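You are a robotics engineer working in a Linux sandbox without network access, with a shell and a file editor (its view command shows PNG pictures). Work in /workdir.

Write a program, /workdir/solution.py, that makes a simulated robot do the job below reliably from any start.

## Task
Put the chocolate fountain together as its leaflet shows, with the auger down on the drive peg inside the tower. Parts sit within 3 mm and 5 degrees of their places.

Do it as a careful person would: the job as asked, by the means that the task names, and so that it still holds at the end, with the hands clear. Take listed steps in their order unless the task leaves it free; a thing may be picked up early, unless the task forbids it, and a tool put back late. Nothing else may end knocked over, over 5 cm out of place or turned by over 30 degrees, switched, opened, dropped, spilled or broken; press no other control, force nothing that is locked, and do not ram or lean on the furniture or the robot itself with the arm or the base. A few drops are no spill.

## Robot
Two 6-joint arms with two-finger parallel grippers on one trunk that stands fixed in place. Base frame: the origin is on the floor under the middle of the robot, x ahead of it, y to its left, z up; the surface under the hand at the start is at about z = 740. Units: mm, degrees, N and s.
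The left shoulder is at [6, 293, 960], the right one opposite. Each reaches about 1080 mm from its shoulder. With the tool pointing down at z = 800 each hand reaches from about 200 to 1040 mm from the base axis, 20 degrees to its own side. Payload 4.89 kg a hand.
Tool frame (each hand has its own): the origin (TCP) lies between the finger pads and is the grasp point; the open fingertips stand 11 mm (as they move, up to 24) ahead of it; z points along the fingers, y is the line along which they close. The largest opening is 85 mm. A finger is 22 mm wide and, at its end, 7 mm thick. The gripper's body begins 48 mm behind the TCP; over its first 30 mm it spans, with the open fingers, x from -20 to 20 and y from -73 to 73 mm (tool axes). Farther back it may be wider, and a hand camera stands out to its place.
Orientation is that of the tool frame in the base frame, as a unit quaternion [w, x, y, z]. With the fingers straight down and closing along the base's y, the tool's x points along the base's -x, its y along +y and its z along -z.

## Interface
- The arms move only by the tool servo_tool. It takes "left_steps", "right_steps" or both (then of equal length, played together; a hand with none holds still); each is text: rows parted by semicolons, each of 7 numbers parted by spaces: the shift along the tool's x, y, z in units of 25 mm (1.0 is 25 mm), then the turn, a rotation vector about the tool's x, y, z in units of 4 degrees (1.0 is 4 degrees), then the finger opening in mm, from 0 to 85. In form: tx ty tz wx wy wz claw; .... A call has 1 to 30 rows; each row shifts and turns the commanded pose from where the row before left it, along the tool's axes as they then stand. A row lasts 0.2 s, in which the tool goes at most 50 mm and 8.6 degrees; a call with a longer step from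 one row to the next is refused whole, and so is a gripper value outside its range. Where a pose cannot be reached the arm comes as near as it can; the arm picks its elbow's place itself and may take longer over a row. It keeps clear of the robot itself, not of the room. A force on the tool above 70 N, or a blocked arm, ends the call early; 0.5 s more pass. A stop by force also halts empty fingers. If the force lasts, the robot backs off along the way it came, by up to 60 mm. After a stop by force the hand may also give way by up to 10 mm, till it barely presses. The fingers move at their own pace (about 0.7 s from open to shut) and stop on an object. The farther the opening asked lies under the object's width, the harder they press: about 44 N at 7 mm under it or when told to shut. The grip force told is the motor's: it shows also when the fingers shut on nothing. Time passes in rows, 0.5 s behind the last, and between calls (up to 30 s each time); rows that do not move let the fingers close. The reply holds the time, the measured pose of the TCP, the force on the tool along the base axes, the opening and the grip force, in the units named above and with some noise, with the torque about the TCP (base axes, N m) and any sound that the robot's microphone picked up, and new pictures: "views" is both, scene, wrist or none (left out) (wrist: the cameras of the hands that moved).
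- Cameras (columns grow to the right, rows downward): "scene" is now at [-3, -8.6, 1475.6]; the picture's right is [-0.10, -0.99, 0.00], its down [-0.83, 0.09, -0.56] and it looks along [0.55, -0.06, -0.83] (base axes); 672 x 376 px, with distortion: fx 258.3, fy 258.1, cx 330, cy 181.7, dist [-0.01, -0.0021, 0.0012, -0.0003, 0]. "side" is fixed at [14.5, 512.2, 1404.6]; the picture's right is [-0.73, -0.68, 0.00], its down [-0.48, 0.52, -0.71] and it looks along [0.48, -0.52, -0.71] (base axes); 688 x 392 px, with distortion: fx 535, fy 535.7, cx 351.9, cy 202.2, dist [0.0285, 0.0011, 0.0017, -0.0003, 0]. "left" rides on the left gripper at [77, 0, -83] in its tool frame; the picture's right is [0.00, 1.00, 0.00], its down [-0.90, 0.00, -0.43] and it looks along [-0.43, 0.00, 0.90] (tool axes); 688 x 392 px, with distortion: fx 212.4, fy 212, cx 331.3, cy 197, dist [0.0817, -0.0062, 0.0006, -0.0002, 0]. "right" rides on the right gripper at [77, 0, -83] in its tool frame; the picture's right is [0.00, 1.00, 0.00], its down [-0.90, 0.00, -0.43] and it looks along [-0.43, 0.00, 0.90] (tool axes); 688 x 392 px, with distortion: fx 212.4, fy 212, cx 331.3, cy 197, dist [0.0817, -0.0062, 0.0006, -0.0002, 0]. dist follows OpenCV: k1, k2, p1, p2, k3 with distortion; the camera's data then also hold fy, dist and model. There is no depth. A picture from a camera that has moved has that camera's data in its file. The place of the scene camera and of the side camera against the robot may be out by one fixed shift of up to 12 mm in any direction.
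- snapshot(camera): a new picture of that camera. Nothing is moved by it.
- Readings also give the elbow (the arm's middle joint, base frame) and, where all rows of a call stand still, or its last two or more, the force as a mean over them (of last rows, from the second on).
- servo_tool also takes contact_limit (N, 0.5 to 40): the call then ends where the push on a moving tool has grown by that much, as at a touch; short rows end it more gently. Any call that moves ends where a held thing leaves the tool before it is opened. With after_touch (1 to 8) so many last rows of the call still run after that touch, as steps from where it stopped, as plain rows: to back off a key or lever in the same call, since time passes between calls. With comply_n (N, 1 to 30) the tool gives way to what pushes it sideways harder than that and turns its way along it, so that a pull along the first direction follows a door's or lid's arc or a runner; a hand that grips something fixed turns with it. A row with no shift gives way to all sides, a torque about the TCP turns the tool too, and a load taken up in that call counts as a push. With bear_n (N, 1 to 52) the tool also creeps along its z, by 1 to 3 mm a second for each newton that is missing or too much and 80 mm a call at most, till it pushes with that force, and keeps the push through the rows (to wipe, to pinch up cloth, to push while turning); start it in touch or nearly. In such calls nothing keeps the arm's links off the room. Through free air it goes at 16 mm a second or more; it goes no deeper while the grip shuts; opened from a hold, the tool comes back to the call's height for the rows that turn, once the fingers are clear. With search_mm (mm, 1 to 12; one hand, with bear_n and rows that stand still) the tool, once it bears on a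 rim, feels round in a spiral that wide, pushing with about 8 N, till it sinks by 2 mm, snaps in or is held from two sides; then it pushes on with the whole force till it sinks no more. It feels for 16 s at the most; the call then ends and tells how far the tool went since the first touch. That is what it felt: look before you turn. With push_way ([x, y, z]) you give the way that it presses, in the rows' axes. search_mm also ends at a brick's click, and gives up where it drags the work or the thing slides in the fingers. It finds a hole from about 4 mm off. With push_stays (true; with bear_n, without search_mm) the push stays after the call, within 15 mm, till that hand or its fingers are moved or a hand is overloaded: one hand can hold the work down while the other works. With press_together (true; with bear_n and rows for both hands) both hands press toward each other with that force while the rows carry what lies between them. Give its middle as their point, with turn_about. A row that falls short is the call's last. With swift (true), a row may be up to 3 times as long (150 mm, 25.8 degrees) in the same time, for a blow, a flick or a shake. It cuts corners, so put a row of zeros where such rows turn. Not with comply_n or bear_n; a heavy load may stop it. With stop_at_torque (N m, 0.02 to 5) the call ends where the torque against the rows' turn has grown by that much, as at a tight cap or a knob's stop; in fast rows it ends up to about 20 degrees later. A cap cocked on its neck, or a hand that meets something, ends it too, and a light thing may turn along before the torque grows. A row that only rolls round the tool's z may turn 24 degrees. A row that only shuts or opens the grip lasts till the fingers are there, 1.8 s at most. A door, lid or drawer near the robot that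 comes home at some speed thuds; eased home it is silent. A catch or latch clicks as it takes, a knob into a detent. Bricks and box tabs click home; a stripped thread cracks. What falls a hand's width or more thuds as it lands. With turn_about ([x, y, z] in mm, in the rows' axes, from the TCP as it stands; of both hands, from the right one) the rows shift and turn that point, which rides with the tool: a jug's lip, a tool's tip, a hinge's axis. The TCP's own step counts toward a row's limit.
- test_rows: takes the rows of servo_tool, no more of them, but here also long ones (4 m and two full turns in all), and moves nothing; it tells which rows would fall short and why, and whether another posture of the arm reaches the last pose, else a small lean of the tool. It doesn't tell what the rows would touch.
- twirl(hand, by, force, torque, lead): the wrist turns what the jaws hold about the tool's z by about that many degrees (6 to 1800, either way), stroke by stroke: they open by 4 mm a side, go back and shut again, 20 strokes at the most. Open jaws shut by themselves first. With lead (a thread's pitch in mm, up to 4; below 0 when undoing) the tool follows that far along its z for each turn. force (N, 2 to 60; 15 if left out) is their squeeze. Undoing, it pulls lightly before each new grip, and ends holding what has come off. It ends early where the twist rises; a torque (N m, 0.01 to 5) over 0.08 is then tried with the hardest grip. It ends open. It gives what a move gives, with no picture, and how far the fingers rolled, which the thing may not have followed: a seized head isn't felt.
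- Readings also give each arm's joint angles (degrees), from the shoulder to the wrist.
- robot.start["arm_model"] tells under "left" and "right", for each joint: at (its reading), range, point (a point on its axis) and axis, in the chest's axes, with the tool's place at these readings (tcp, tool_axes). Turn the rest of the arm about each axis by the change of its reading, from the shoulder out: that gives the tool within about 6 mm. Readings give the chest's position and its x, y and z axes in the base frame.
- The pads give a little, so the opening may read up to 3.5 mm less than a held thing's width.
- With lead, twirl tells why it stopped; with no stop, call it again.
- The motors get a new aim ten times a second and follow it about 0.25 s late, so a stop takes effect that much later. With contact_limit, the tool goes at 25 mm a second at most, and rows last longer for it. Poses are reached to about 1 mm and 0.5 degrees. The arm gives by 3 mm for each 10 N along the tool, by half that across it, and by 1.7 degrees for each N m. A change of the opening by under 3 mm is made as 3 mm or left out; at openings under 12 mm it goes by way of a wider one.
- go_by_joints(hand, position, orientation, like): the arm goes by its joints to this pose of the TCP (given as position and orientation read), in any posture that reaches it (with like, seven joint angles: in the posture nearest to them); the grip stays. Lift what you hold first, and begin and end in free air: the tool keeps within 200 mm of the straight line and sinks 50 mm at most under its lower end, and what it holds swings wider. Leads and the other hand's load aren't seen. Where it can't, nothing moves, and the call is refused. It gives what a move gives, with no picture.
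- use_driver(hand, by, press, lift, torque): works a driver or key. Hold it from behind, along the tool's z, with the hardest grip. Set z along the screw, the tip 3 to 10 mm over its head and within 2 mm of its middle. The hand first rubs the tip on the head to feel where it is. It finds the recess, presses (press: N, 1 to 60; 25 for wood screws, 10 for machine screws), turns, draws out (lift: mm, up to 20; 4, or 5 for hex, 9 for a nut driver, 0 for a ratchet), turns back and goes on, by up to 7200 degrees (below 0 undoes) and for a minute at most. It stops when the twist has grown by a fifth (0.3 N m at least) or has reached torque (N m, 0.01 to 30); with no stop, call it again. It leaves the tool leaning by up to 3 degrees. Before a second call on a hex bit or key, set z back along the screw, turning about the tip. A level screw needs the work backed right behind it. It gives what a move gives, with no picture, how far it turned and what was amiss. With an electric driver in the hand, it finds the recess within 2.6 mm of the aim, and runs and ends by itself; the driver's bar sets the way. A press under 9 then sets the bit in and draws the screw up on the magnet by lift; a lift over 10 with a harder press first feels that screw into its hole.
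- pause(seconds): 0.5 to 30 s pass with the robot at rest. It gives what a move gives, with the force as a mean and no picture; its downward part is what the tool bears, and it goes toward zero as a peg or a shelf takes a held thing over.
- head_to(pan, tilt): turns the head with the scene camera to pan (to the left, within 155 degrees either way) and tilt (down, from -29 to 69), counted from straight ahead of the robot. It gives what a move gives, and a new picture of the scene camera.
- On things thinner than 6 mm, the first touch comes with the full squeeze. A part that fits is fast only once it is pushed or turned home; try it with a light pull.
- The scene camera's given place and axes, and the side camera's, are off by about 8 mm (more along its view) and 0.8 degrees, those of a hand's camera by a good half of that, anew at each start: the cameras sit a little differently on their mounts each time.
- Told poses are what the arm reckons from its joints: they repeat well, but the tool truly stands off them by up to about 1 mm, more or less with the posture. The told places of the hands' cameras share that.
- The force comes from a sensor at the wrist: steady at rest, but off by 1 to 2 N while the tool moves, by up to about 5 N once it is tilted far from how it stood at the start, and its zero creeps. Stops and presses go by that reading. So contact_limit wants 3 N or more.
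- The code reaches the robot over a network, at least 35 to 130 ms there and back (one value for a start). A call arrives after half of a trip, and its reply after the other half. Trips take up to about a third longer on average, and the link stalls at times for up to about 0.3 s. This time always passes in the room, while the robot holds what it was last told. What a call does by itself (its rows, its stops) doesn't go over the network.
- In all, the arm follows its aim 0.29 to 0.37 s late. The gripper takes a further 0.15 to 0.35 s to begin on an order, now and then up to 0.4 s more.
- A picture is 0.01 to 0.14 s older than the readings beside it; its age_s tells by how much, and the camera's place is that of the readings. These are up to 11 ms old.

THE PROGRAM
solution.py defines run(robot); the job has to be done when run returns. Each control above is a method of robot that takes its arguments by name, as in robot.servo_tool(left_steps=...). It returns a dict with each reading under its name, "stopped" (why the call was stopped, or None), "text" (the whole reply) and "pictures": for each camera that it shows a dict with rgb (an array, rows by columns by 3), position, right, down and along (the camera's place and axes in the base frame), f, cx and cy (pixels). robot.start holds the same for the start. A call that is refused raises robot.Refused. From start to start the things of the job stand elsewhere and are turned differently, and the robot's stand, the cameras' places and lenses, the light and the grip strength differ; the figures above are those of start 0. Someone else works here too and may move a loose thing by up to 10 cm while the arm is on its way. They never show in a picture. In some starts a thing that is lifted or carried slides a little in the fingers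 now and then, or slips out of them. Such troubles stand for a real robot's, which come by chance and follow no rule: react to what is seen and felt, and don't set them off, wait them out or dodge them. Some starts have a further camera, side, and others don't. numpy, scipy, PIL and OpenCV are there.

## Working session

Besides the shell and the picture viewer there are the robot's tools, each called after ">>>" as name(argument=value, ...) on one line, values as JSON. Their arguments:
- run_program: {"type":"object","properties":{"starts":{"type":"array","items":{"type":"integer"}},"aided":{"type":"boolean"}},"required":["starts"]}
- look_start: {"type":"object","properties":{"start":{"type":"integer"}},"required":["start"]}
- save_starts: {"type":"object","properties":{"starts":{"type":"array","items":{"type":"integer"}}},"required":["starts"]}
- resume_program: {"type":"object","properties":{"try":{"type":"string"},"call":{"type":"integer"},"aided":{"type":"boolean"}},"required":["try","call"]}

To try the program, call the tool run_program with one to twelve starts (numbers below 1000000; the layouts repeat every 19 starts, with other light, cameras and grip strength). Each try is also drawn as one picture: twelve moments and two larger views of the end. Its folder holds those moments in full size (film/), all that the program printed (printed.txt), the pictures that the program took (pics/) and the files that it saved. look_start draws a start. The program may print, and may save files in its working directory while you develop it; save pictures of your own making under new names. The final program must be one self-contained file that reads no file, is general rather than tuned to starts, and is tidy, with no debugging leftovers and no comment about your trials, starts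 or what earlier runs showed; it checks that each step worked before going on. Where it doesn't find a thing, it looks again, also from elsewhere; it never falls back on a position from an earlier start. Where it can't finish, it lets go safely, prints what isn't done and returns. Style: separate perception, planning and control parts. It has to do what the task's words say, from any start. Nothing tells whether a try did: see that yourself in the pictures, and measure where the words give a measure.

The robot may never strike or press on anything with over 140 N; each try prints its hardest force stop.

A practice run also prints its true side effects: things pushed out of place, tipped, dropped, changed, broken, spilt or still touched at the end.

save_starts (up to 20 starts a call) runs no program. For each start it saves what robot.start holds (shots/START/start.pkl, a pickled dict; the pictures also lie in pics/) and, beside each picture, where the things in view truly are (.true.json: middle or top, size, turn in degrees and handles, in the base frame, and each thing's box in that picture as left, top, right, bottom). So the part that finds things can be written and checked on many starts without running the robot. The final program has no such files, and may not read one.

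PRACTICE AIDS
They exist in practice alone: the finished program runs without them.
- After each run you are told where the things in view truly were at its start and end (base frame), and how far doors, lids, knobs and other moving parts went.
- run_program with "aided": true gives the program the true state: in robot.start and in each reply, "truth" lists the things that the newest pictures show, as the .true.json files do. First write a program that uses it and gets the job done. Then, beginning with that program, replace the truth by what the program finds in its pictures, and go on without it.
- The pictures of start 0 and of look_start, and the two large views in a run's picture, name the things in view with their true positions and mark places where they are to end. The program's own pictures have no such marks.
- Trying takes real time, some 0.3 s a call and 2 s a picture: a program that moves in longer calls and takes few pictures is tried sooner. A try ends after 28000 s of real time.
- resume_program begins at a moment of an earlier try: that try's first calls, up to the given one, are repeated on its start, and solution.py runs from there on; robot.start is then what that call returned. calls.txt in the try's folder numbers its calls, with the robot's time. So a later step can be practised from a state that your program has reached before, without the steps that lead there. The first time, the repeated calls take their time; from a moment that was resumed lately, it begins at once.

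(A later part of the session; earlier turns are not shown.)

```bash
cd /workdir && sed -n 330,760p solution.py
```

```text
                       for row, rest in zip(to_picture, to_picture @ (z * UP - self.place)))
        ahead = depth > 30
        depth = np.maximum(depth, 30)
        return cv2.remap(self.layers[layer], u / depth, v / depth, cv2.INTER_LINEAR) * ahead

    def worth(self, grid, z):
        """How much this view has to say about each cell: near and steep sight counts most."""
        drop = max(self.place[2] - z, 1.0)
        reach = np.hypot(grid.distance(self.place), drop)
        return np.minimum(1.6 * self.lens[0, 0] / reach, 1) ** 2 * (drop / reach) ** 2


def ring_kernels(radius):
    """Correlation kernels for the x and y gradients along a circle (radius in cells)."""
    steps = np.arange(-int(radius) - 2, int(radius) + 3)
    x, y = np.meshgrid(steps, steps)
    reach = np.maximum(np.hypot(x, y), 1e-6)
    line = np.maximum(1 - np.abs(reach - radius), 0)
    line /= line.sum()
    return line, line * x / reach, line * y / reach


def ring_scores(view, part, grid, foot):
    """For each cell: how well the part's rings show if it stands there, and how much is in view."""
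    total = shown = full = 0
    for ring in part.rings + part.outline:
        z = foot + ring.height
        seen = cv2.erode((view.plan("seen", grid, z) > 0.99).astype(np.float32), np.ones((5, 5)))
        image = cv2.GaussianBlur(view.plan(ring.layer, grid, z), (0, 0), 1.0)
        gx, gy = cv2.Sobel(image, -1, 1, 0) / 8, cv2.Sobel(image, -1, 0, 1) / 8
        scale = seen / np.sqrt(gx * gx + gy * gy + 0.02 ** 2)
        line, kx, ky = ring_kernels(ring.radius / grid.cell)
        weight = 0.5 if ring.side else 1.0
        total = total + weight * ring.rise * (cv2.filter2D(gx * scale, -1, kx)
                                              + cv2.filter2D(gy * scale, -1, ky))
        shown = shown + weight * cv2.filter2D(seen, -1, line)
        full += weight
    return total / full, shown / full


def standing_auger_scores(view, grid, foot):
    """For each cell: how well a white column that stands there shows against its flanks."""
    away = unit(np.stack([grid.x - view.place[0], grid.y - view.place[1]], -1))
    rows, columns = np.indices(grid.x.shape, np.float32)
    across_x, across_y = (-away[..., 1] / grid.cell), (away[..., 0] / grid.cell)
    total, shown, cores = 0, 0, []
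    heights = np.arange(12, 125, 16)
    for height in heights:
        image = view.plan("thing", grid, foot + height)
        seen = view.plan("seen", grid, foot + height)
        flanks = [cv2.remap(image, (columns + side * across_x).astype(np.float32),
                            (rows + side * across_y).astype(np.float32), cv2.INTER_LINEAR)
                  for side in (-25, 25)]
        core = cv2.GaussianBlur(image, (0, 0), 4 / grid.cell)
        total = total + seen * (core - 0.35 * (flanks[0] + flanks[1]) - 0.3 * np.maximum(*flanks))
        shown = shown + seen
        cores.append(np.where(seen > 0.99, image, 1))
    gaps = 1 - np.mean(cores, 0)
    return total / len(heights) - gaps, shown / len(heights)


def standing_scores(views, part, grid, foot, slack=0.0):
    """The views' joint score for the part standing in each cell; slack allows for camera error."""
    total = weight = 0
    for view in views:
        if part is AUGER:
            scores, shown = standing_auger_scores(view, grid, foot)
        else:
            scores, shown = ring_scores(view, part, grid, foot)
        if slack:
            scores = ndimage.maximum_filter(scores, 2 * int(slack / grid.cell) + 1)
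        worth = view.worth(grid, foot + part.height / 2)
        total, weight = total + worth * scores, weight + worth * shown
    return total / (weight + 0.15)


def find_standing(views, part, grid, z, slack=0.0, allowed=True):
    """The best match for the part standing with its foot at height z: its score and its foot."""
    score, place = grid.peaks(standing_scores(views, part, grid, z, slack) * allowed, 1)[0]
    return score, np.append(place, z)


# A curve that may show as an edge: its points, with the direction along it and outward from it.
Curve = namedtuple("Curve", "points along outward layer rise")


def ring_curves(part, foot, camera):
    """The arcs of the part's rings, counted from its foot, that show from this camera place."""
    outward = heading(np.arange(0, 360, 5.0))
    curves = []
    for ring in part.rings:
        facing = outward @ (camera - foot) - ring.radius
        keep = {None: facing < np.inf, "near": facing > 3, "far": facing < 0}[ring.side]
        out = outward[keep]
        curves.append(Curve(ring.radius * out + ring.height * UP, np.cross(UP, out), out,
                            ring.layer, ring.rise))
    return curves


def flight_curve(phase, foot, camera):
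    """What shows of the rim of a standing auger's flight, which begins at the angle `phase`."""
    turns = np.arange(0.01, FLIGHT_TURNS, 1 / 60)
    outward = heading(phase + 360 * turns)
    keep = (outward @ (camera - foot) > FLIGHT_RADIUS + 5) | (turns > FLIGHT_TURNS - 1)
    out, heights = outward[keep], FLIGHT_START + FLIGHT_PITCH * turns[keep]
    along = unit(np.cross(UP, out) * 2 * np.pi * FLIGHT_RADIUS + FLIGHT_PITCH * UP)
    return Curve(FLIGHT_RADIUS * out + heights[:, None] * UP, along, out, "pale", -1)


def find_edges(view, curve, foot, span):
    """Look across the curve, `span` pixels either way, for its edge in the picture.

    Returns the curve's points that found one, those edges' pixels, the directions across them
    and how many points were in view.
    """
    pixels = view.project(foot + curve.points)
    inside = view.sample("seen", pixels[None])[0] > 0.99 if len(pixels) else np.zeros(0, bool)
    points, pixels = curve.points[inside], pixels[inside]
    if not len(points):
        return points, pixels, pixels, 0
    along = unit(view.project(foot + points + curve.along[inside]) - pixels)
    across = along[:, ::-1] * [1, -1]
    outward = view.project(foot + points + curve.outward[inside]) - pixels
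    across *= np.sign((across * outward).sum(1))[:, None]
    steps = np.arange(-span - 0.75, span + 0.76, 0.25)
    lines = pixels[:, None] + across[:, None] * steps[:, None]
    profile = np.mean([view.sample(curve.layer, lines + k * along[:, None])
                       for k in (-1.5, -0.5, 0.5, 1.5)], 0)
    slope = curve.rise * ndimage.gaussian_filter1d(profile, 2.5, 1, order=1, mode="nearest") * 4
    best = slope[:, 1:-1].argmax(1) + 1
    before, peak, after = (slope[np.arange(len(best)), best + k] for k in (-1, 0, 1))
    offset = steps[best] + 0.125 * (before - after) / np.minimum(before - 2 * peak + after, -1e-9)
    good = (peak > 0.02) & (peak >= before) & (peak >= after)
    return points[good], (pixels + across * offset[:, None])[good], across[good], len(points)


def fit_curves(views, curves_for, foot, spread, spans=(5, 3, 2), mount=None):
    """Shift a part (and, if one is given, the camera mount) till its curves lie on their edges.

    `spread` is how far the foot may be expected to be off along x, y and z. Returns the foot, the
    share of the points in view that lie on an edge, and the mount.
    """
    first = np.concatenate([foot, [] if mount is None else mount])
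    spread = np.concatenate([spread, [] if mount is None else [5, 5, 5, 0.7, 0.7, 0.7]])
    guess, share = first, 0.0
    for span in spans:
        found = [(view, *find_edges(view, curve, guess[:3], span))
                 for view in views for curve in curves_for(guess[:3], view.place)]

        def misses(values):
            if mount is not None:
                for view in views:
                    view.set_mount(values[3:])
            gaps = [((view.project(values[:3] + points) - pixels) * across).sum(1)
                    for view, points, pixels, across, _ in found]
            return np.concatenate(gaps + [0.5 * (values - first) / spread])

        guess = least_squares(misses, guess, loss="cauchy", f_scale=0.2 * span).x
        hits = (np.abs(misses(guess)[:-len(guess)]) < 1.0).sum()
        share = hits / max(sum(item[-1] for item in found), 40)
    return guess[:3], share, guess[3:]


def measure_standing(views, part, foot, spread=(5, 5, 3)):
    """The part's exact foot near a guess, and how much of its edges was found (0 to 1)."""
    if part is not AUGER:
        return fit_curves(views, lambda at, camera: ring_curves(part, at, camera), foot, spread)[:2]
    fits = [fit_curves(views, lambda at, camera: [flight_curve(phase, at, camera)], foot,
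                       (5, 5, 8), spans=(8, 4, 2))[:2] for phase in range(0, 360, 15)]
    return max(fits, key=lambda fit: fit[1])


def calibrate_mount(views, foot):
    """Fit a hand camera's mount and the base's foot together, from several views of the base."""
    return fit_curves(views, lambda at, camera: ring_curves(BASE, at, camera), foot, (10, 10, 3),
                      spans=(10, 6, 4, 3, 2), mount=np.zeros(6))


def overlay(views, grid, z):
    """The views' mean "thing" layer on the plane at height z, and where any of them shows it."""
    weights = [view.plan("seen", grid, z) * view.worth(grid, z) for view in views]
    image = sum(w * view.plan("thing", grid, z) for w, view in zip(weights, views))
    known = sum(weights) > 0.02
    return np.float32(known * image / np.maximum(sum(weights), 1e-3)), np.float32(known)


def table_edges(views, around, table):
    """The x of the table's front edge, and the y of its right end, where the wall stands."""
    grid = Grid(around, 900, 5)
    image, known = overlay(views, grid, table)
    pieces, _ = ndimage.label(ndimage.binary_opening((known > 0) & (image < 0.4), np.ones((5, 5))))
    top = pieces == np.bincount(pieces[grid.distance(around) < 300], minlength=2)[1:].argmax() + 1
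    fronts = np.where(top, grid.x, np.inf).min(1)[np.abs(grid.y[:, 0] - around[1]) < 400]
    front = float(np.median(fronts))
    ends = np.where(top, grid.y, around[1]).min(0)[np.abs(grid.x[0] - front - 200) < 150]
    return front, float(np.median(ends)) if len(ends) else around[1]


def map_clutter(views, around, table, front, wall):
    """Points, 10 mm apart, that fill whatever stands on the table.

    A point is free where some view sees bare wood behind it.
    """
    grid, points = Grid(around, MAP_REACH, 10), []
    taken = (grid.x > front + 25) & (grid.x < ARM_REACH) & (grid.y > wall + 25)
    for z in table + np.arange(0, TALLEST, 10):
        for view in views:
            taken &= view.plan("wood", grid, z) < 0.99
        points.append(grid.places(z + 5)[taken.ravel()])
    return np.vstack(points)


def built_up(points, around, table):
    """Columns over the wide things among these points.

    They may bear rods or handles of bare steel, which mirrors the wood and so is not mapped.
    """
    grid = Grid(around, MAP_REACH, 10)
    covered = level_gaps(grid.places(table), points).reshape(grid.x.shape) < 5
    disc = Grid((0, 0), 50, 10).distance((0, 0)) < 51
    wide = ndimage.binary_opening(ndimage.binary_closing(covered, np.ones((3, 3))), disc).ravel()
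    return np.vstack([grid.places(table + z + 5)[wide] for z in range(0, TALLEST_STEEL, 10)])


def find_parts(views, parts, base, front, wall):
    """The placements of those parts that show standing on the table, the plainest first."""
    grid, found = Grid(base, 520, 2), {}
    for part in sorted(parts, key=lambda part: (part is AUGER, part is CROWN, -part.radius)):
        allowed = (grid.x > front) & (grid.y > wall + 10)
        allowed &= grid.distance(base) > 76 + part.radius / 2
        for other, placement in found.items():
            allowed &= grid.distance(placement.foot) > other.radius + part.radius / 2
        score, foot = find_standing(views, part, grid, base[2], allowed=allowed)
        if score > 0.52:
            found[part] = Placement(foot)
    return found


# ---- a part in any pose, by the edges that it shows

EDGE_WAYS = 8       # edges are sorted by their direction in the picture
OUTLINE_POINTS = 64
# Steps that home in on a pose: the picture's blur (pixels), the shift and the turn tried.
HOMING = ((3, 3, 7), (3, 2, 5), (1.6, 1.5, 4), (1.6, 1, 2.5), (0.9, 0.7, 2), (0.9, 0.4, 1))

Match = namedtuple("Match", "score placement")


def depth_map(pixels, depths, shape):
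    """The depth of the nearest surface at each pixel, where the surface is well inside its rim."""
    nearest = np.full(shape, 9999, np.float32)
    columns, rows = np.round(np.clip(pixels, -9, 9999)).astype(int).T
    inside = (columns >= 0) & (columns < shape[1]) & (rows >= 0) & (rows < shape[0]) & (depths > 20)
    np.minimum.at(nearest, (rows[inside], columns[inside]), depths[inside])
    return cv2.dilate(cv2.erode(nearest, np.ones((2, 2))), np.ones((4, 4)), anchor=(1, 1))


def visible_edges(part, camera, spacing):
    """Points, with tangents, on the edges that a part shows to a camera placed in its frame."""
    points, normals, creases, tangents = skin(part)
    rays, ahead = points - np.float32(camera), part.height / 2 * UP - camera
    grazing = np.abs((unit(rays) * normals).sum(1)) < 0.07
    edges = np.vstack([creases, points[grazing]])
    tangents = np.vstack([tangents, unit(np.cross(normals[grazing], rays[grazing]))])
    axes = np.float32(frame_along(unit(ahead), UP))

    def picture(sights):
        sights = sights @ axes
        return 150 + sights[:, :2] / sights[:, 2:] * 0.9 * np.linalg.norm(ahead), sights[:, 2]

    pixels, depths = picture(edges - camera)
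    columns, rows = np.round(np.clip(pixels, 0, 299)).astype(int).T
    shown = np.flatnonzero(depths < depth_map(*picture(rays), (300, 300))[rows, columns] + 1.5)
    shown = shown[thinned(pixels[shown], spacing)]
    return edges[shown], tangents[shown]


@lru_cache
def outlines(part):
    """Pairs of points along the part's visible edges, counted from its middle.

    They are indexed by the camera's angle from the part's axis and round it, in tens of degrees.
    """
    chance, middle = np.random.default_rng(0), part.height / 2 * UP
    table = np.zeros((18, 36, OUTLINE_POINTS, 2, 3), np.float32)
    for polar, around in product(range(18), range(36)):
        if around and part is not AUGER:
            table[polar, around] = table[polar, 0] @ turn(UP, 10 * around).T
            continue
        camera = middle + 250 * turn(UP, 10 * around + 5) @ turn([0, 1, 0], 10 * polar + 5) @ UP
        points, tangents = visible_edges(part, camera, 2)
        picked = np.resize(chance.permutation(len(points)), OUTLINE_POINTS)
        table[polar, around] = np.stack([points, points + tangents], 1)[picked] - middle
    return table.reshape(18, 36, -1, 3)


def edge_way(across, down):
    return np.rint(np.arctan2(down, across) * (EDGE_WAYS / np.pi)).astype(np.int32) % EDGE_WAYS


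class EdgeView:
    """The thin edges in a view, by direction, less those of the things that are known."""

    def __init__(self, view, known):
        self.place, self.to_picture = view.place, np.float32(view.lens @ view.axes.T)
        self.edges, self.blur, self.blurred = self._trace(view), None, None
        points = np.vstack([at.carry(skin(part).points) for part, at in known.items()])
        self.depths = depth_map(view.project(points), (points - view.place) @ view.axes[:, 2],
                                self.edges.shape[1:])
        self.depths[view.layers["seen"] < 0.5] = self.depths[[0, -1]] = self.depths[:, [0, -1]] = 0
        explained = np.zeros(self.edges.shape, np.float32)
        for part, at in known.items():
            points, tangents = visible_edges(part, (view.place - at.foot) @ at.axes, 0.7)
            pairs = at.carry(np.stack([points, points + tangents], 1)) - view.place
            cells, shown = self._cells(pairs @ self.to_picture.T)
            explained.flat[cells[shown]] = 1
        self.edges *= 1 - 0.8 * ndimage.maximum_filter(explained, (3, 5, 5), mode="wrap")

    @staticmethod
    def _trace(view):
        images = [cv2.GaussianBlur(image, (0, 0), 0.7)
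                  for image in (1.25 * np.log(view.layers["gray"] + 0.25), view.layers["tint"])]
        slopes = np.array([[cv2.Sobel(image, -1, *order) / 8 for order in ((1, 0), (0, 1))]
                           for image in images])
        normals = np.float32(heading(90 + np.arange(EDGE_WAYS) * 180 / EDGE_WAYS)[:, :2])
        strengths = np.linalg.norm(np.einsum("wc,lcyx->lwyx", normals, slopes), axis=0)

        def flanks(strength, normal):
            return np.maximum(*(cv2.warpAffine(strength, np.column_stack([np.eye(2), step]),
                                               strength.shape[::-1])
                                for step in (-1.5 * normal, 1.5 * normal)))

        ridges = (strengths - np.array(list(map(flanks, strengths, normals)))).clip(0)
        ridges *= np.clip(1 - 2 * np.roll(strengths, EDGE_WAYS // 2, 0) / (strengths + 1e-6), 0, 1)
        return np.float16(ridges ** 2 / (ridges ** 2 + 0.01 ** 2))

    def _cells(self, pairs):
        """For pairs of picture points (u, v, 1) * depth: the cells of `edges`, and which show."""
        depths = np.maximum(pairs[..., 2], 1)
        u, v = pairs[..., 0] / depths, pairs[..., 1] / depths
        height, width = self.depths.shape
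        pixels = (np.clip(v[..., 0] + 0.5, 0, height - 1).astype(np.int32) * width
                  + np.clip(u[..., 0] + 0.5, 0, width - 1).astype(np.int32))
        ways = edge_way(u[..., 1] - u[..., 0], v[..., 1] - v[..., 0])
        return ways * self.depths.size + pixels, depths[..., 0] < self.depths.take(pixels) + 0.5

    def match(self, part, middles, axes, blur, count):
        """For each pose: how well the part's edges are found, and the share of them in sight."""
        if blur != self.blur:
            sharp, dull = (np.array([cv2.GaussianBlur(np.float32(image), (0, 0), sigma)
                                     for image in self.edges]) for sigma in (blur, 2.5 * blur + 2))
            self.blur, self.blurred = blur, np.float16(max(1, blur / 1.5) * (sharp - dull))
        sights = np.float32(middles - self.place)
        x, y, z = -np.einsum("ni,nij->jn", sights, axes)
        polar = np.degrees(np.arctan2(np.hypot(x, y), z)).astype(int).clip(0, 179) // 10
        around = np.floor(np.degrees(np.arctan2(y, x)) / 10).astype(int)
        points = outlines(part)[polar, around, :2 * count] @ (self.to_picture @ axes).swapaxes(1, 2)
        points += (sights @ self.to_picture.T)[:, None]
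        cells, shown = self._cells(points.reshape(len(middles), count, 2, 3))
        return (np.float32(self.blurred.take(cells)) * shown).mean(1), shown.mean(1)


def pose_scores(views, part, middles, axes, blur, count=OUTLINE_POINTS):
    """The views' joint score for each pose of the part."""
    scores = []
    for first in range(0, len(middles), 4000):
        batch = slice(first, first + 4000)
        found, shown = np.sum([view.match(part, middles[batch], axes[batch], blur, count)
                               for view in views], 0)
        scores.append(found / (shown + 0.3 * len(views)))
    return np.concatenate(scores)


def home_in(views, part, middles, axes, chance, tries):
    """Move each pose toward the best of many small changes, in ever finer steps."""
    ease = np.array([1, 1, 16 * (part is AUGER)]) * 40 / np.hypot(part.radius, part.height / 2)
    for blur, shift, angle in HOMING:
        shifts, spins = chance.normal(size=(2, len(middles), tries, 3))
        shifts, spins = shift * shifts, np.radians(angle) * ease * spins
        shifts += spins[..., 2:] * axes[:, None, :, 2] * FLIGHT_PITCH / (2 * np.pi)  # like a screw
        turned = np.repeat(axes, tries, 0) @ Rotation.from_rotvec(spins.reshape(-1, 3)).as_matrix()
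        scores = pose_scores(views, part, (middles[:, None] + shifts).reshape(-1, 3),
                             np.float32(turned), blur).reshape(len(middles), tries, 1)
        weights = np.exp((scores - scores.max(1, keepdims=True))
                         / (0.35 * scores.std(1, keepdims=True) + 1e-6))
        weights /= weights.sum(1, keepdims=True)
        middles = middles + (weights * shifts).sum(1)
        axes = np.float32(axes @ Rotation.from_rotvec((weights * spins).sum(1)).as_matrix())
    return pose_scores(views, part, middles, axes, HOMING[-1][0]), middles, axes


def all_ways(count=300):
    """Axes whose z points up, down and evenly in all other directions."""
    heights = 1 - 2 * (np.arange(count) + 0.5) / count
    spiral = np.sqrt(1 - heights ** 2)[:, None] * heading(137.508 * np.arange(count))
    return np.float32(frame_along(np.vstack([UP, -UP, spiral + np.outer(heights, UP)]), UP))


def rests_on_table(part, places):
    """Batches of poses (middles, axes) in which the part touches the table at these places."""
    ways = all_ways()
    heights = -((hull(part) - part.height / 2 * UP) @ ways[:, 2].T).min(0)
    for batch in np.array_split(places, len(places) // 200 + 1):
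        middles = batch[:, None] + np.outer(heights, UP)
        yield middles.reshape(-1, 3), np.tile(ways, (len(batch), 1, 1))


def fountain_distances(fitted):
    """The distances to the fountain, below 0 inside it, for each height and radius."""
    solid = np.zeros((500, 300), np.uint8)
    cv2.fillPoly(solid, [np.round(BASE.profile).astype(np.int32)], 1)
    for part in fitted:
        for x, y, z in hull(part, 1):
            solid[round(part.seat + z), :round(np.hypot(x, y)) + 1] = 1
    outside, inside = (ndimage.distance_transform_edt(cells) for cells in (1 - solid, solid))
    return np.float32(outside - inside)


def rests_on_fountain(part, base, fitted, place, reach, step=6):
    """Batches of poses near the place in which the fountain, alone or with the table, bears it."""
    ways, distances = all_ways(), fountain_distances(fitted)
    points = np.float32(hull(part) - part.height / 2 * UP) @ ways.swapaxes(1, 2)
    reaches = points @ np.float32(heading(np.arange(0, 360, 45.0))).T
    for radius in range(0, int(BASE.radius + max(part.radius, part.height / 2)), step):
        radii = np.rint(np.hypot(points[..., 0] + radius, points[..., 1])).astype(int)
        rests = [(part.seat + part.height // 2 + rise, 0) for rise in range(0, 41, 4) if not radius]
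        for height in range(12, int(top_of(fitted) + part.height), 4):
            heights = points[..., 2] + height
            gaps = np.minimum(distances[np.rint(heights).astype(int).clip(0), radii], heights)
            near = np.flatnonzero(np.abs(gaps.min(1) + 0.5) < 3)
            support = np.where(gaps[near, :, None] < 6.5, reaches[near], -99).max(1).min(1)
```

```bash
cd /workdir && sed -n 760,1290p solution.py
```

```text
            support = np.where(gaps[near, :, None] < 6.5, reaches[near], -99).max(1).min(1)
            rests += [(height, way) for way in near[support > -3]]
        pace = np.degrees(step / (radius + 15))
        heights, indices = np.repeat(np.int32(rests).reshape(-1, 2), int(360 / pace), 0).T
        around = pace * np.arange(len(heights))
        middles = base + radius * heading(around) + np.outer(heights, UP)
        near = np.linalg.norm(middles - place, axis=1) < reach
        if near.any():
            yield middles[near], np.float32(turn(UP, around[near])) @ ways[indices[near]]


def sift(views, part, batches, blur, count, kept):
    """The best poses (middles, axes) out of all the batches, judged by `count` points each."""
    best = [np.zeros(0), np.zeros((0, 3)), np.zeros((0, 3, 3), np.float32)]
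    for middles, axes in batches:
        batch = [pose_scores(views, part, middles, axes, blur, count), middles, axes]
        best = [np.concatenate(pair) for pair in zip(best, batch)]
        order = np.argsort(-best[0])[:kept]
        best = [column[order] for column in best]
    return best[1:]


def find_anyhow(views, part, batches, blur):
    """The best matches for the part, starting from these batches of poses."""
    chance = np.random.default_rng(0)
    spins = np.float32(turn(UP, np.arange(0, 360, 10)))
    batches = ((middles, axes @ chance.choice(spins, len(axes))) for middles, axes in batches)
    batches = [sift(views, part, batches, blur, 16, 60000)]
    middles, axes = sift(views, part, batches, blur, OUTLINE_POINTS, 5000)
    best = np.sort(thinned(np.column_stack([middles, 20 * axes[:, :, 2]]), 12))[:100]
    scores, middles, axes = home_in(views, part, middles[best], axes[best], chance, 40)
    best = np.repeat(np.argsort(-scores)[:15], 3)
    ends = turn([0, 1, 0], np.resize([0, 0, 180], len(best)))  # either end may be the foot
    scores, middles, axes = home_in(views, part, middles[best], np.float32(axes[best] @ ends),
                                    chance, 100)
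    feet = middles - part.height / 2 * axes[:, :, 2]
    return [Match(float(scores[at]), Placement(feet[at], axes[at])) for at in np.argsort(-scores)]

# ======================================================================================
# Planning
# ======================================================================================
# A pose is (x, y, z, yaw, lean_x, lean_y): the TCP's place; the fingers, pointing down, are turned
# by yaw about the vertical and then leaned by the rotation vector (lean_x, lean_y, 0).

ROOMY = 22.0  # the clearance kept wherever there is a choice
ARM_MARGIN = 60.0  # kept between the two arms, over and above that
SIDE_PLAY = 15.0  # how much wider than a fallen part the fingers open
STEEPEST = 78.0  # how far the hand may lean
CRUISE = TOWER.height + ROOMY  # long ways lead over the tallest part, wherever it may stand now


class Grip(namedtuple("Grip", "pose width cost")):
    """A way to take a fallen part: the pose, the width between the pads and how poor it is."""

    @property
    def opening(self):
        return self.width + SIDE_PLAY


def pose_at(place, yaw=0.0):
    return np.array([*place, yaw, 0.0, 0.0])


def axes_of(poses):
    rows = np.radians(np.atleast_2d(poses))
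    lean = Rotation.from_rotvec(np.column_stack([rows[:, 4:], np.zeros(len(rows))]))
    axes = (lean * Rotation.from_rotvec(rows[:, 3:4] * UP)).as_matrix() @ FINGERS_DOWN
    return axes if np.ndim(poses) == 2 else axes[0]


def pose_of(place, axes):
    hinge = np.cross(-UP, axes[:, 2])
    angle = np.degrees(np.arctan2(np.linalg.norm(hinge), -axes[2, 2]))
    spin = turn(unit(hinge), -angle) @ axes @ FINGERS_DOWN
    return np.array([*place, np.degrees(np.arctan2(spin[1, 0], spin[0, 0])),
                     *(angle * unit(hinge)[:2])])


def lean_of(pose):
    return float(np.linalg.norm(pose[4:]))


def moved(pose, shift):
    return pose + np.append(shift, np.zeros(3))


def at_height(pose, z):
    return moved(pose, (z - pose[2]) * UP)


def backed(pose, distance):
    """The pose drawn back along the fingers."""
    return moved(pose, -distance * axes_of(pose)[:, 2])


def between(start, goal, step=25.0, angle=7.0):
    change = goal - start
    count = max(np.linalg.norm(change[:3]) / step, np.linalg.norm(change[3:]) / angle)
    return np.linspace(start, goal, int(count) + 2)


def way_in(pose):
    """Poses along the fingers that lead in to this one."""
    return between(backed(pose, 60), pose, 20)


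def looking_at(target, distance, yaw, pitch, above=0.0):
    """The pose whose camera sees the target from this far, `pitch` degrees off the vertical.

    The target shows `above` degrees above the middle of the picture, away from the fingers.
    """
    axes = turn(UP, yaw) @ turn([0, 1, 0], CAMERA_PITCH - above - pitch) @ FINGERS_DOWN
    sight = turn([0, 1, 0], above) @ CAMERA_AXES[:, 2]
    return pose_of(target - axes @ (CAMERA_PLACE + distance * sight), axes)


def camera_over(place, z, yaw):
    """The upright pose, at height z, whose camera is straight over the place."""
    return pose_at(np.append(place[:2], z) + CAMERA_PLACE[0] * heading(float(yaw)), yaw)


def round_holds(part):
    """Fingers that span a round stretch of the part: (fingertips, along, closing, width, cost).

    These holds, like the two kinds below, lie on the side toward the part's own x.
    """
    for hold in part.holds:
        for (rank, angle), shallow in product(enumerate(np.radians(hold.angles)), (0, 3, 6)):
            sin, cos = np.sin(angle), np.cos(angle)
            back = np.array([sin, 0, cos])
            fingertips = np.array([-10 * sin, 0, hold.limit + HALF_FINGER * sin * np.sign(cos)])
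            yield (fingertips + shallow * back, -back, np.array([0, 1, 0]), hold.width,
                   rank + 2 * shallow)


def rim_holds(part):
    """Fingers that pinch the wall of a tier at its rim."""
    inward, along_rim = turn([0, 1, 0], -RIM_SLANT) @ UP, np.array([0, 1, 0])
    for angle in np.radians((0, 30, -30, 45, -45, 55, -55)):
        reach = HALF_FINGER * np.sin(angle)
        yield ([part.radius - 1.5, 0, 0] + (13 - abs(reach)) * inward + reach * along_rim,
               np.cos(angle) * inward + np.sin(angle) * along_rim, np.cross(along_rim, inward),
               RIM_WIDTH, 10)


def flight_holds(around):
    """Fingers that pinch two turns of the auger's flight; they need little room beside it."""
    outward = np.array([1, 0, 0])
    groove = FLIGHT_START + FLIGHT_PITCH * (1.5 + (around / 360 + 0.2) % 1 - 0.2)
    yield (np.array([SHAFT_RADIUS + 2.5, 0, groove]), -outward, turn(outward, FLIGHT_SLOPE) @ UP,
           FLIGHT_PITCH + 1.5, 10)


def grips_on(part, placement):
    """All grips on a part, placed as given, that do not lean the hand too far."""
    first = np.degrees(np.arctan2(placement.axes[2, 1], placement.axes[2, 0]))
    for around in first + np.arange(0, 360, 15):
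        axes = placement.axes @ turn(UP, around)
        holds = [*round_holds(part), *(flight_holds(around) if part is AUGER else ()),
                 *(rim_holds(part) if part in (LARGE_TIER, SMALL_TIER) else ())]
        for (fingertips, along, closing, width, cost), flip in product(holds, (1, -1)):
            lean = angle_between(axes @ along, -UP)
            if lean < STEEPEST:
                tool = np.column_stack([flip * np.cross(closing, along), flip * closing, along])
                place = placement.foot + axes @ (fingertips - finger_reach(width) * along)
                yield Grip(pose_of(place, axes @ tool), width, cost + lean / 10)


def in_hand(pose, placement):
    """A placement as seen from the tool's frame."""
    axes = axes_of(pose)
    return Placement((placement.foot - pose[:3]) @ axes, axes.T @ placement.axes)


def landings(part, placement, grip, tilt):
    """Placements, over the origin and at this tilt, that leave the gripping hand most upright.

    They differ by turns about the vertical; those that turn the part least come first. There are
    none if the hand would have to lean too far or come too close to the table.
    """
    source = frame_along(placement.axes[:, 2], -axes_of(grip.pose)[:, 2])
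    axes = turn([0, 1, 0], -tilt) @ source.T @ placement.axes
    foot = np.append(-part.height / 2 * axes[:2, 2], -(hull(part, 3) @ axes[2]).min())
    pose = holding(in_hand(grip.pose, placement), Placement(foot, axes))
    _, _, z, radius = carried(pose[None], hand_spheres(grip.opening))[0].T
    if lean_of(pose) > STEEPEST or (z - radius + 5 * (radius < 5)).min() < 8:
        return []
    return sorted((Placement(spin @ foot, spin @ axes) for spin in turn(UP, np.arange(0, 360, 30))),
                  key=lambda landing: -(landing.axes * placement.axes).sum())


def swing(start, goal, pivot):
    """Poses from start to goal that take a point of the tool's frame along a straight line."""
    first, last = (pose[:3] + axes_of(pose) @ pivot for pose in (start, goal))
    spin = Rotation.from_matrix(axes_of(goal) @ axes_of(start).T).as_rotvec()
    count = max(np.linalg.norm(last - first) / 15, np.degrees(np.linalg.norm(spin)) / 4)
    poses = []
    for share in np.linspace(0, 1, int(count) + 2):
        axes = Rotation.from_rotvec(share * spin).as_matrix() @ axes_of(start)
        poses.append(pose_of(first + share * (last - first) - axes @ pivot, axes))
    return np.array(poses)


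def holding(held, placement):
    """The pose that puts a part, held as given, in this placement."""
    axes = placement.axes @ held.axes.T
    return pose_of(placement.foot - axes @ held.foot, axes)


def hand_spheres(opening):
    """Spheres (x, y, z, radius) in the tool's frame that make up the hand and its camera."""
    half, tip = opening / 2, finger_reach(opening)
    spheres = [(82, 0, -95, 22), (55, 0, -115, 12), (-45, 0, -115, 22), (0, 0, -115, 40),
               (0, 0, -155, 42), (0, 0, -200, 44)]
    for side in (-1, 1):
        spheres += [(x, side * (half + 3.5), tip - back, 3.5) for x in (-7.5, 7.5)
                    for back in (3.5, 14)]
        spheres += [(0, side * (half + 5), tip - 30, 11), (0, side * (half + 15), tip - 52, 17),
                    (0, side * (36 + 0.4 * half), tip - 78, 20), (0, side * 48, -92, 20),
                    (0, side * 18, -74, 25)]
    return np.array(spheres, float)


def carried(poses, spheres):
    """Where spheres of the tool's frame are at each of the poses."""
    centres = poses[:, None, :3] + spheres[:, :3] @ axes_of(poses).swapaxes(1, 2)
    return np.concatenate([centres, np.broadcast_to(spheres[:, 3:], centres.shape[:2] + (1,))], 2)


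class Arm:
    """The geometry of one arm, solved for the elbow-up posture in which it starts."""

    def __init__(self, model, chest):
        points, axes = np.array(model["point"]) + chest, np.array(model["axis"])
        wrist = points[5] + axes[5] * ((points[6] - points[5]) @ axes[5])
        self.root = points[0]
        self.offset = (wrist - self.root) @ axes[1]
        self.upper = np.linalg.norm(np.cross(points[3] - points[1], axes[1]))
        self.fore = np.linalg.norm(np.cross(points[4] - points[3], axes[1]))
        self.link = np.linalg.norm(wrist - points[5])
        self.tool = np.linalg.norm(np.array(model["tcp"]) + chest - wrist)

    def bearing(self, place):
        """The yaw that leaves the last joint in the middle of its range over this place."""
        x, y = place[0] - self.root[0], place[1] - self.root[1]
        aside = np.arcsin(np.clip(self.offset / np.hypot(x, y), -1, 1))
        return np.degrees(np.arctan2(y, x) - aside)

    def unwound(self, pose):
        """The same pose, with its yaw counted the way round that the last joint goes."""
        x, y, z = axes_of(pose).T
        bearing = self.bearing(pose[:3] - self.tool * z)
        link = np.cross(z, heading(bearing + 90))
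        yaw = bearing + np.degrees(np.arctan2(-link @ y, -link @ x))
        return pose + [0, 0, 0, 360 * round((yaw - pose[3]) / 360), 0, 0]

    def solve(self, poses):
        """For each pose: the degrees left to the nearest joint limit, and the links as spheres."""
        axes = axes_of(poses)
        wrist = poses[:, :3] - self.tool * axes[:, :, 2]
        ahead = heading(self.bearing(wrist.T))
        across = np.cross(UP, ahead)
        link = unit(np.cross(axes[:, :, 2], across))
        knuckle = wrist - self.link * link
        hand_joint = knuckle - self.offset * across
        out, up = ((hand_joint - self.root) * ahead).sum(1), hand_joint[:, 2] - self.root[2]
        bend = np.arccos(np.clip((out ** 2 + up ** 2 - self.upper ** 2 - self.fore ** 2)
                                 / (2 * self.upper * self.fore), -1, 1))
        rise = np.arctan2(up, out) + np.arctan2(self.fore * np.sin(bend),
                                                self.upper + self.fore * np.cos(bend))
        elbow = self.root + self.upper * (np.cos(rise) * ahead.T + np.outer(UP, np.sin(rise))).T
        roll = np.arccos(np.clip(-(link * axes[:, :, 0]).sum(1), -1, 1))
        sideways = np.arcsin(np.abs((axes[:, :, 2] * across).sum(1)))
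        slack = np.min([np.degrees(bend) - 20, 158 - np.degrees(bend), 165 - np.degrees(roll),
                        62 - np.degrees(sideways), out - 120], 0)
        inward = self.offset * across
        links = [(wrist, 48), (knuckle, 48), (knuckle - 35 * link, 42), (hand_joint, 45),
                 (hand_joint - 0.2 * inward, 42), (hand_joint + 0.5 * inward, 45), (elbow, 70)]
        links += [(elbow + share * (hand_joint - elbow), 48) for share in (0.2, 0.4, 0.6, 0.8)]
        links += [(self.root + inward + share * (elbow - self.root), 65)
                  for share in (0.25, 0.5, 0.75, 1)]
        return slack, np.stack([np.column_stack([at, np.full(len(at), radius)])
                                for at, radius in links], 1)

    def body(self, poses, hand):
        """The joint slack, and all spheres of the arm and its hand."""
        slack, links = self.solve(poses)
        return slack, np.concatenate([links, carried(poses, hand)], 1)


class Room:
    """What an arm has to keep clear of: table, wall, clutter, known things and the other arm."""

    def __init__(self, table, front, wall, clutter, known, other_arm):
        self.table, self.front, self.wall, self.other_arm = table, front, wall, other_arm
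        self.base = known[BASE].foot
        self.top = max(at.foot[2] + part.height for part, at in known.items()
                       if apart(at.foot, self.base) < 1)
        surfaces = np.vstack([placement.carry(hull(part, 4)) for part, placement in known.items()])
        self.clouds = [(clutter, 7.0), (cKDTree(surfaces), 1.0)]  # points, and a margin round them

    def clearance(self, spheres):
        """For each row of spheres: their least gap to the things in the room, up to 40 mm."""
        reach = np.linalg.norm(spheres[:, :, None, :3] - self.other_arm[:, :3], axis=3)
        gaps = [(reach - self.other_arm[:, 3]).min(2) - ARM_MARGIN]
        gaps += [cloud.query(spheres[..., :3], distance_upper_bound=spheres[..., 3].max() + 50)[0]
                 - margin for cloud, margin in self.clouds]
        return (np.min(gaps, 0) - spheres[..., 3]).min(1, initial=40)

    def free_spots(self, around):
        """Places on the bare table near here, the roomiest and nearest first."""
        grid = Grid(around, 320, 20)
        places = grid.places(self.table)
        room = np.min([level_gaps(places, np.vstack([cloud.data for cloud, _ in self.clouds])),
                       places[:, 0] - self.front - 30, places[:, 1] - self.wall - 100], 0)
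        room = room.reshape(grid.x.shape) * (grid.distance(self.base) > BASE.radius)
        merits = 100 + np.minimum(room, 115) - 0.15 * grid.distance(around)
        return [np.append(place, self.table)
                for merit, place in grid.peaks(merits * (room > 50), 12, 45) if merit > 0]


class Planner:
    """Judges poses and finds ways for one arm, with a given opening and load, in a given room."""

    def __init__(self, arm, room, opening=WIDEST, load=np.zeros((0, 3))):
        self.arm, self.room = arm, room
        self.hand = hand_spheres(opening)
        self.load = np.column_stack([load, np.ones(len(load))])

    def gaps(self, poses, loaded=False, least_slack=0.0):
        """The clearance at each pose; minus infinity where the arm does not reach it."""
        poses = np.atleast_2d(poses)
        slack, body = self.arm.body(poses, self.hand)
        _, y, z, radius = body.transpose(2, 0, 1)
        over_table = z - radius - self.room.table
        usable = ((slack > least_slack) & ((y - radius).min(1) > self.room.wall)
                  & (over_table.min(1) > 2.5))
        fingertips = radius < 5  # they may come close to the table
        gaps = np.where(usable, (over_table + 12 * fingertips).min(1), -np.inf)
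        for spheres in [body] + [carried(poses, self.load)] * (loaded and len(self.load) > 0):
            if usable.any():
                gaps[usable] = np.minimum(gaps[usable], self.room.clearance(spheres[usable]))
        return gaps

    def merit(self, poses):
        """The least clearance of these poses, and a merit that also prefers an easy posture."""
        poses = np.atleast_2d(poses)
        gap = self.gaps(poses).min()
        twist = np.abs((poses[:, 3] - self.arm.bearing(poses.T) + 180) % 360 - 180).max()
        slack = self.arm.solve(poses)[0].min()
        across = max(-poses[0, 1] * np.sign(self.arm.root[1]), 0)
        return gap, min(gap, ROOMY + 8) + 0.2 * min(slack, 25) - 0.04 * twist - 0.03 * across

    def way_out(self, pose):
        """Where to draw the load first, so that it comes free of what it lies against."""
        load = carried(pose[None], self.load)[0]
        if apart(load.mean(0), self.room.base) < 15:  # it may be threaded on the fountain
            return moved(pose, max(self.room.top + 10 - load[:, 2].min(), 35) * UP)
        outward = unit((pose[:3] - self.room.base) * [1, 1, 0])
        directions = [UP, unit(UP + outward / 2), unit(UP + outward), -axes_of(pose)[:, 2]]
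        goals = [moved(pose, 35 * direction) for direction in directions]
        return max(goals, key=lambda goal: self.gaps(np.linspace(pose, goal, 8), loaded=True)
                   .clip(max=ROOMY / 2).sum().round())

    def leads_clear(self, poses):
        """Whether this way takes the load into the clear, and is nowhere tighter than at first."""
        if self.arm.solve(poses)[0].min() <= 0 or \
                carried(poses, self.load)[..., 2].min() < self.room.table + 5:
            return False
        gaps = self.gaps(poses, loaded=True)
        return gaps[-1] >= ROOMY / 2 and gaps.min() >= min(gaps[0] - 2, ROOMY / 2)

    def carry_way(self, start, end, pivot):
        """Poses that lift the load, swing it round a point and bring it to just over the end."""
        for lift in (0, 40, 90, 150):
            top, over = moved(start, lift * UP), moved(end, (lift + 30) * UP)
            way = np.vstack([between(start, top, 15)[:-1], swing(top, over, pivot),
                             between(over, moved(end, 12 * UP), 15)[1:]])
            way[:, 3] = np.unwrap(way[:, 3], period=360)
            if self.leads_clear(way):
                return way
        return None

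    def corner_over(self, pose, z):
        """The pose at height z, or as little lower as the arm needs to reach it."""
        poses = np.array([at_height(pose, z - drop) for drop in range(0, 81, 10)])
        return poses[np.argmax(self.arm.solve(poses)[0] > 2)]

    def route(self, start, goal):
        """The corners of a clear way: straight if there is room, else up, across and down."""
        def gaps(first, last, loaded):  # an arm that stands at its limit has to get away from it
            return self.gaps(between(first, last), loaded, least_slack=-2)

        start, goal = self.arm.unwound(start), self.arm.unwound(goal)
        centres, radii = np.hsplit(np.vstack([self.hand, self.load]), [3])
        hang = (radii - centres @ axes_of(np.array([start, goal]))[:, 2].T).max()
        lowest = self.room.table + (CRUISE + hang if apart(start, goal) > 100 else 0)
        if min(start[2], goal[2]) >= lowest and gaps(start, goal, loaded=True).min() >= ROOMY:
            return [goal]
        best, best_gap = None, 2.0
        heights = {max(z, lowest) for z in (start[2], goal[2],
                                            *(self.room.table + np.arange(120, 441, 20)))}
        for z in sorted(heights, key=lambda z: (round(abs(z - start[2]) + abs(z - goal[2])), z)):
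            first, second = self.corner_over(start, z), self.corner_over(goal, z)
            gap = gaps(first, second, loaded=True).min()
            for end, corner in ((start, first), (goal, second)):
                if gap > best_gap:
                    shaft = gaps(end, corner, loaded=False)
                    if shaft[1:].min() < min(shaft[0] - 2, ROOMY / 2) or np.isinf(shaft[-1]):
                        gap = -np.inf
            if gap > best_gap:
                best, best_gap = [first, second, goal], gap
            if gap >= ROOMY:
                break
        return best



# ======================================================================================
# Control
# ======================================================================================

FREE_SPEED, CARRY_SPEED = 200.0, 110.0


class Setback(Exception):
    """A step did not work out; the job looks around again and goes on from what it sees."""


class Hand:
    """Moves one arm, works its fingers and takes its camera's pictures."""

    def __init__(self, robot, side, readings):
        self.robot, self.side, self.readings = robot, side, readings
        self.arm = Arm(robot.start["arm_model"][side], np.array(robot.start["chest position"]))
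        self.order = self.opening  # the opening that the fingers are told to have
        self.holding = 0.0         # the width of what they hold
        self.mount = np.zeros(6)   # correction of the camera's place on the hand
        self.offset = np.zeros(3)  # how far this arm's readings lie off the common frame

    def read(self, name):
        return np.array(self.readings[f"{self.side}_{name}"], float)

    @property
    def opening(self):
        return float(np.clip(self.read("grip_width"), 0, WIDEST))

    @property
    def pose(self):
        axes = Rotation.from_quat(np.roll(self.read("orientation"), -1)).as_matrix()
        return self.arm.unwound(pose_of(self.read("position") - self.offset, axes))

    def body(self):
        return self.arm.body(self.pose[None], hand_spheres(self.opening))[1][0]

    def shoot(self):
        """A picture taken at rest, and the opening of the fingers that show in it."""
        self.stand_still(2)
        return self.robot.snapshot(camera=self.side)["pictures"][self.side], self.opening

    def view(self, shot=None):
        return View(*(shot or self.shoot()), self.mount, self.offset)

    def play(self, poses, **options):
        """Go through the poses, one a row. Tells whether an expected stop ended it early."""
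        axes = axes_of(poses)
        back = axes[:-1].transpose(0, 2, 1)
        shifts = (back @ np.diff(poses[:, :3], axis=0)[:, :, None])[:, :, 0] / 25
        turns = np.degrees(Rotation.from_matrix(back @ axes[1:]).as_rotvec()) / 4
        rows = [" ".join(f"{value:.4f}" for value in (*shift, *spin, self.order))
                for shift, spin in zip(shifts, turns)]
        for first in range(0, len(rows), 30):
            steps = {f"{self.side}_steps": "; ".join(rows[first:first + 30])}
            try:
                reply = self.robot.servo_tool(**steps, **options)
            except self.robot.Refused as refusal:
                raise Setback(str(refusal)) from refusal
            self.readings.update(reply)
            reason = reply["stopped"] or ""
            if self.holding and (self.opening < self.holding / 3 or "left the tool" in reason):
                self.holding = 0.0
                raise Setback("the part slipped out of the fingers")
            if reason and not options:
                raise Setback(reason)
            if reason:
                return True
        return False

    def follow(self, corners, speed=FREE_SPEED):
        """Go through the corners in free air, easing into and out of each."""
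        poses = [self.pose]
        for corner in corners:
            start, change = poses[-1], self.arm.unwound(corner) - poses[-1]
            rows = max(np.linalg.norm(change[:3]) / (0.2 * speed),
                       np.linalg.norm(change[3:]) / min(7.5, speed / 20))
            if rows > 0.01:
                count = int(np.ceil(rows)) + 2
                pace = np.minimum(np.minimum(np.arange(1, count + 1), np.arange(count, 0, -1)), 3)
                pace = pace if pace.sum() >= 3 * rows else np.ones(count)
                poses += list(start + np.outer(np.cumsum(pace) / pace.sum(), change))
        if len(poses) > 1:
            self.play(np.array(poses))
        if np.linalg.norm(self.pose[:3] - corners[-1][:3]) > 8:
            raise Setback(f"the {self.side} arm fell short")

    def settle(self, goal):
        """Take out what is left of the error after a move, as far as the arm can."""
        for _ in range(2):
            error = np.abs(self.pose - self.arm.unwound(goal))
            if error[:3].max() < 0.9 and error[3:].max() < 0.5:
                break
            self.play(np.array([self.pose, goal, goal, goal]))

    def feel(self, goal, force=5.0, step=5.0):
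        """Go straight toward the goal until something is touched; tells whether it was."""
        return self.play(between(self.pose, self.arm.unwound(goal), step), contact_limit=force)

    def twist(self, degrees):
        """Turn about the vertical under a light push; tells whether the turn met a stop."""
        goal = self.pose + [0, 0, 0, degrees, 0, 0]
        return self.play(between(self.pose, goal, angle=2.4), bear_n=5, stop_at_torque=0.1)

    def grip(self, opening):
        self.order, self.holding = float(min(opening, WIDEST)), 0.0
        self.stand_still(3)

    def clasp(self, width):
        """Shut the fingers; tells whether they hold something of this width, else opens them."""
        before = self.order
        self.grip(0)
        if abs(self.opening - width) < 4.5:
```

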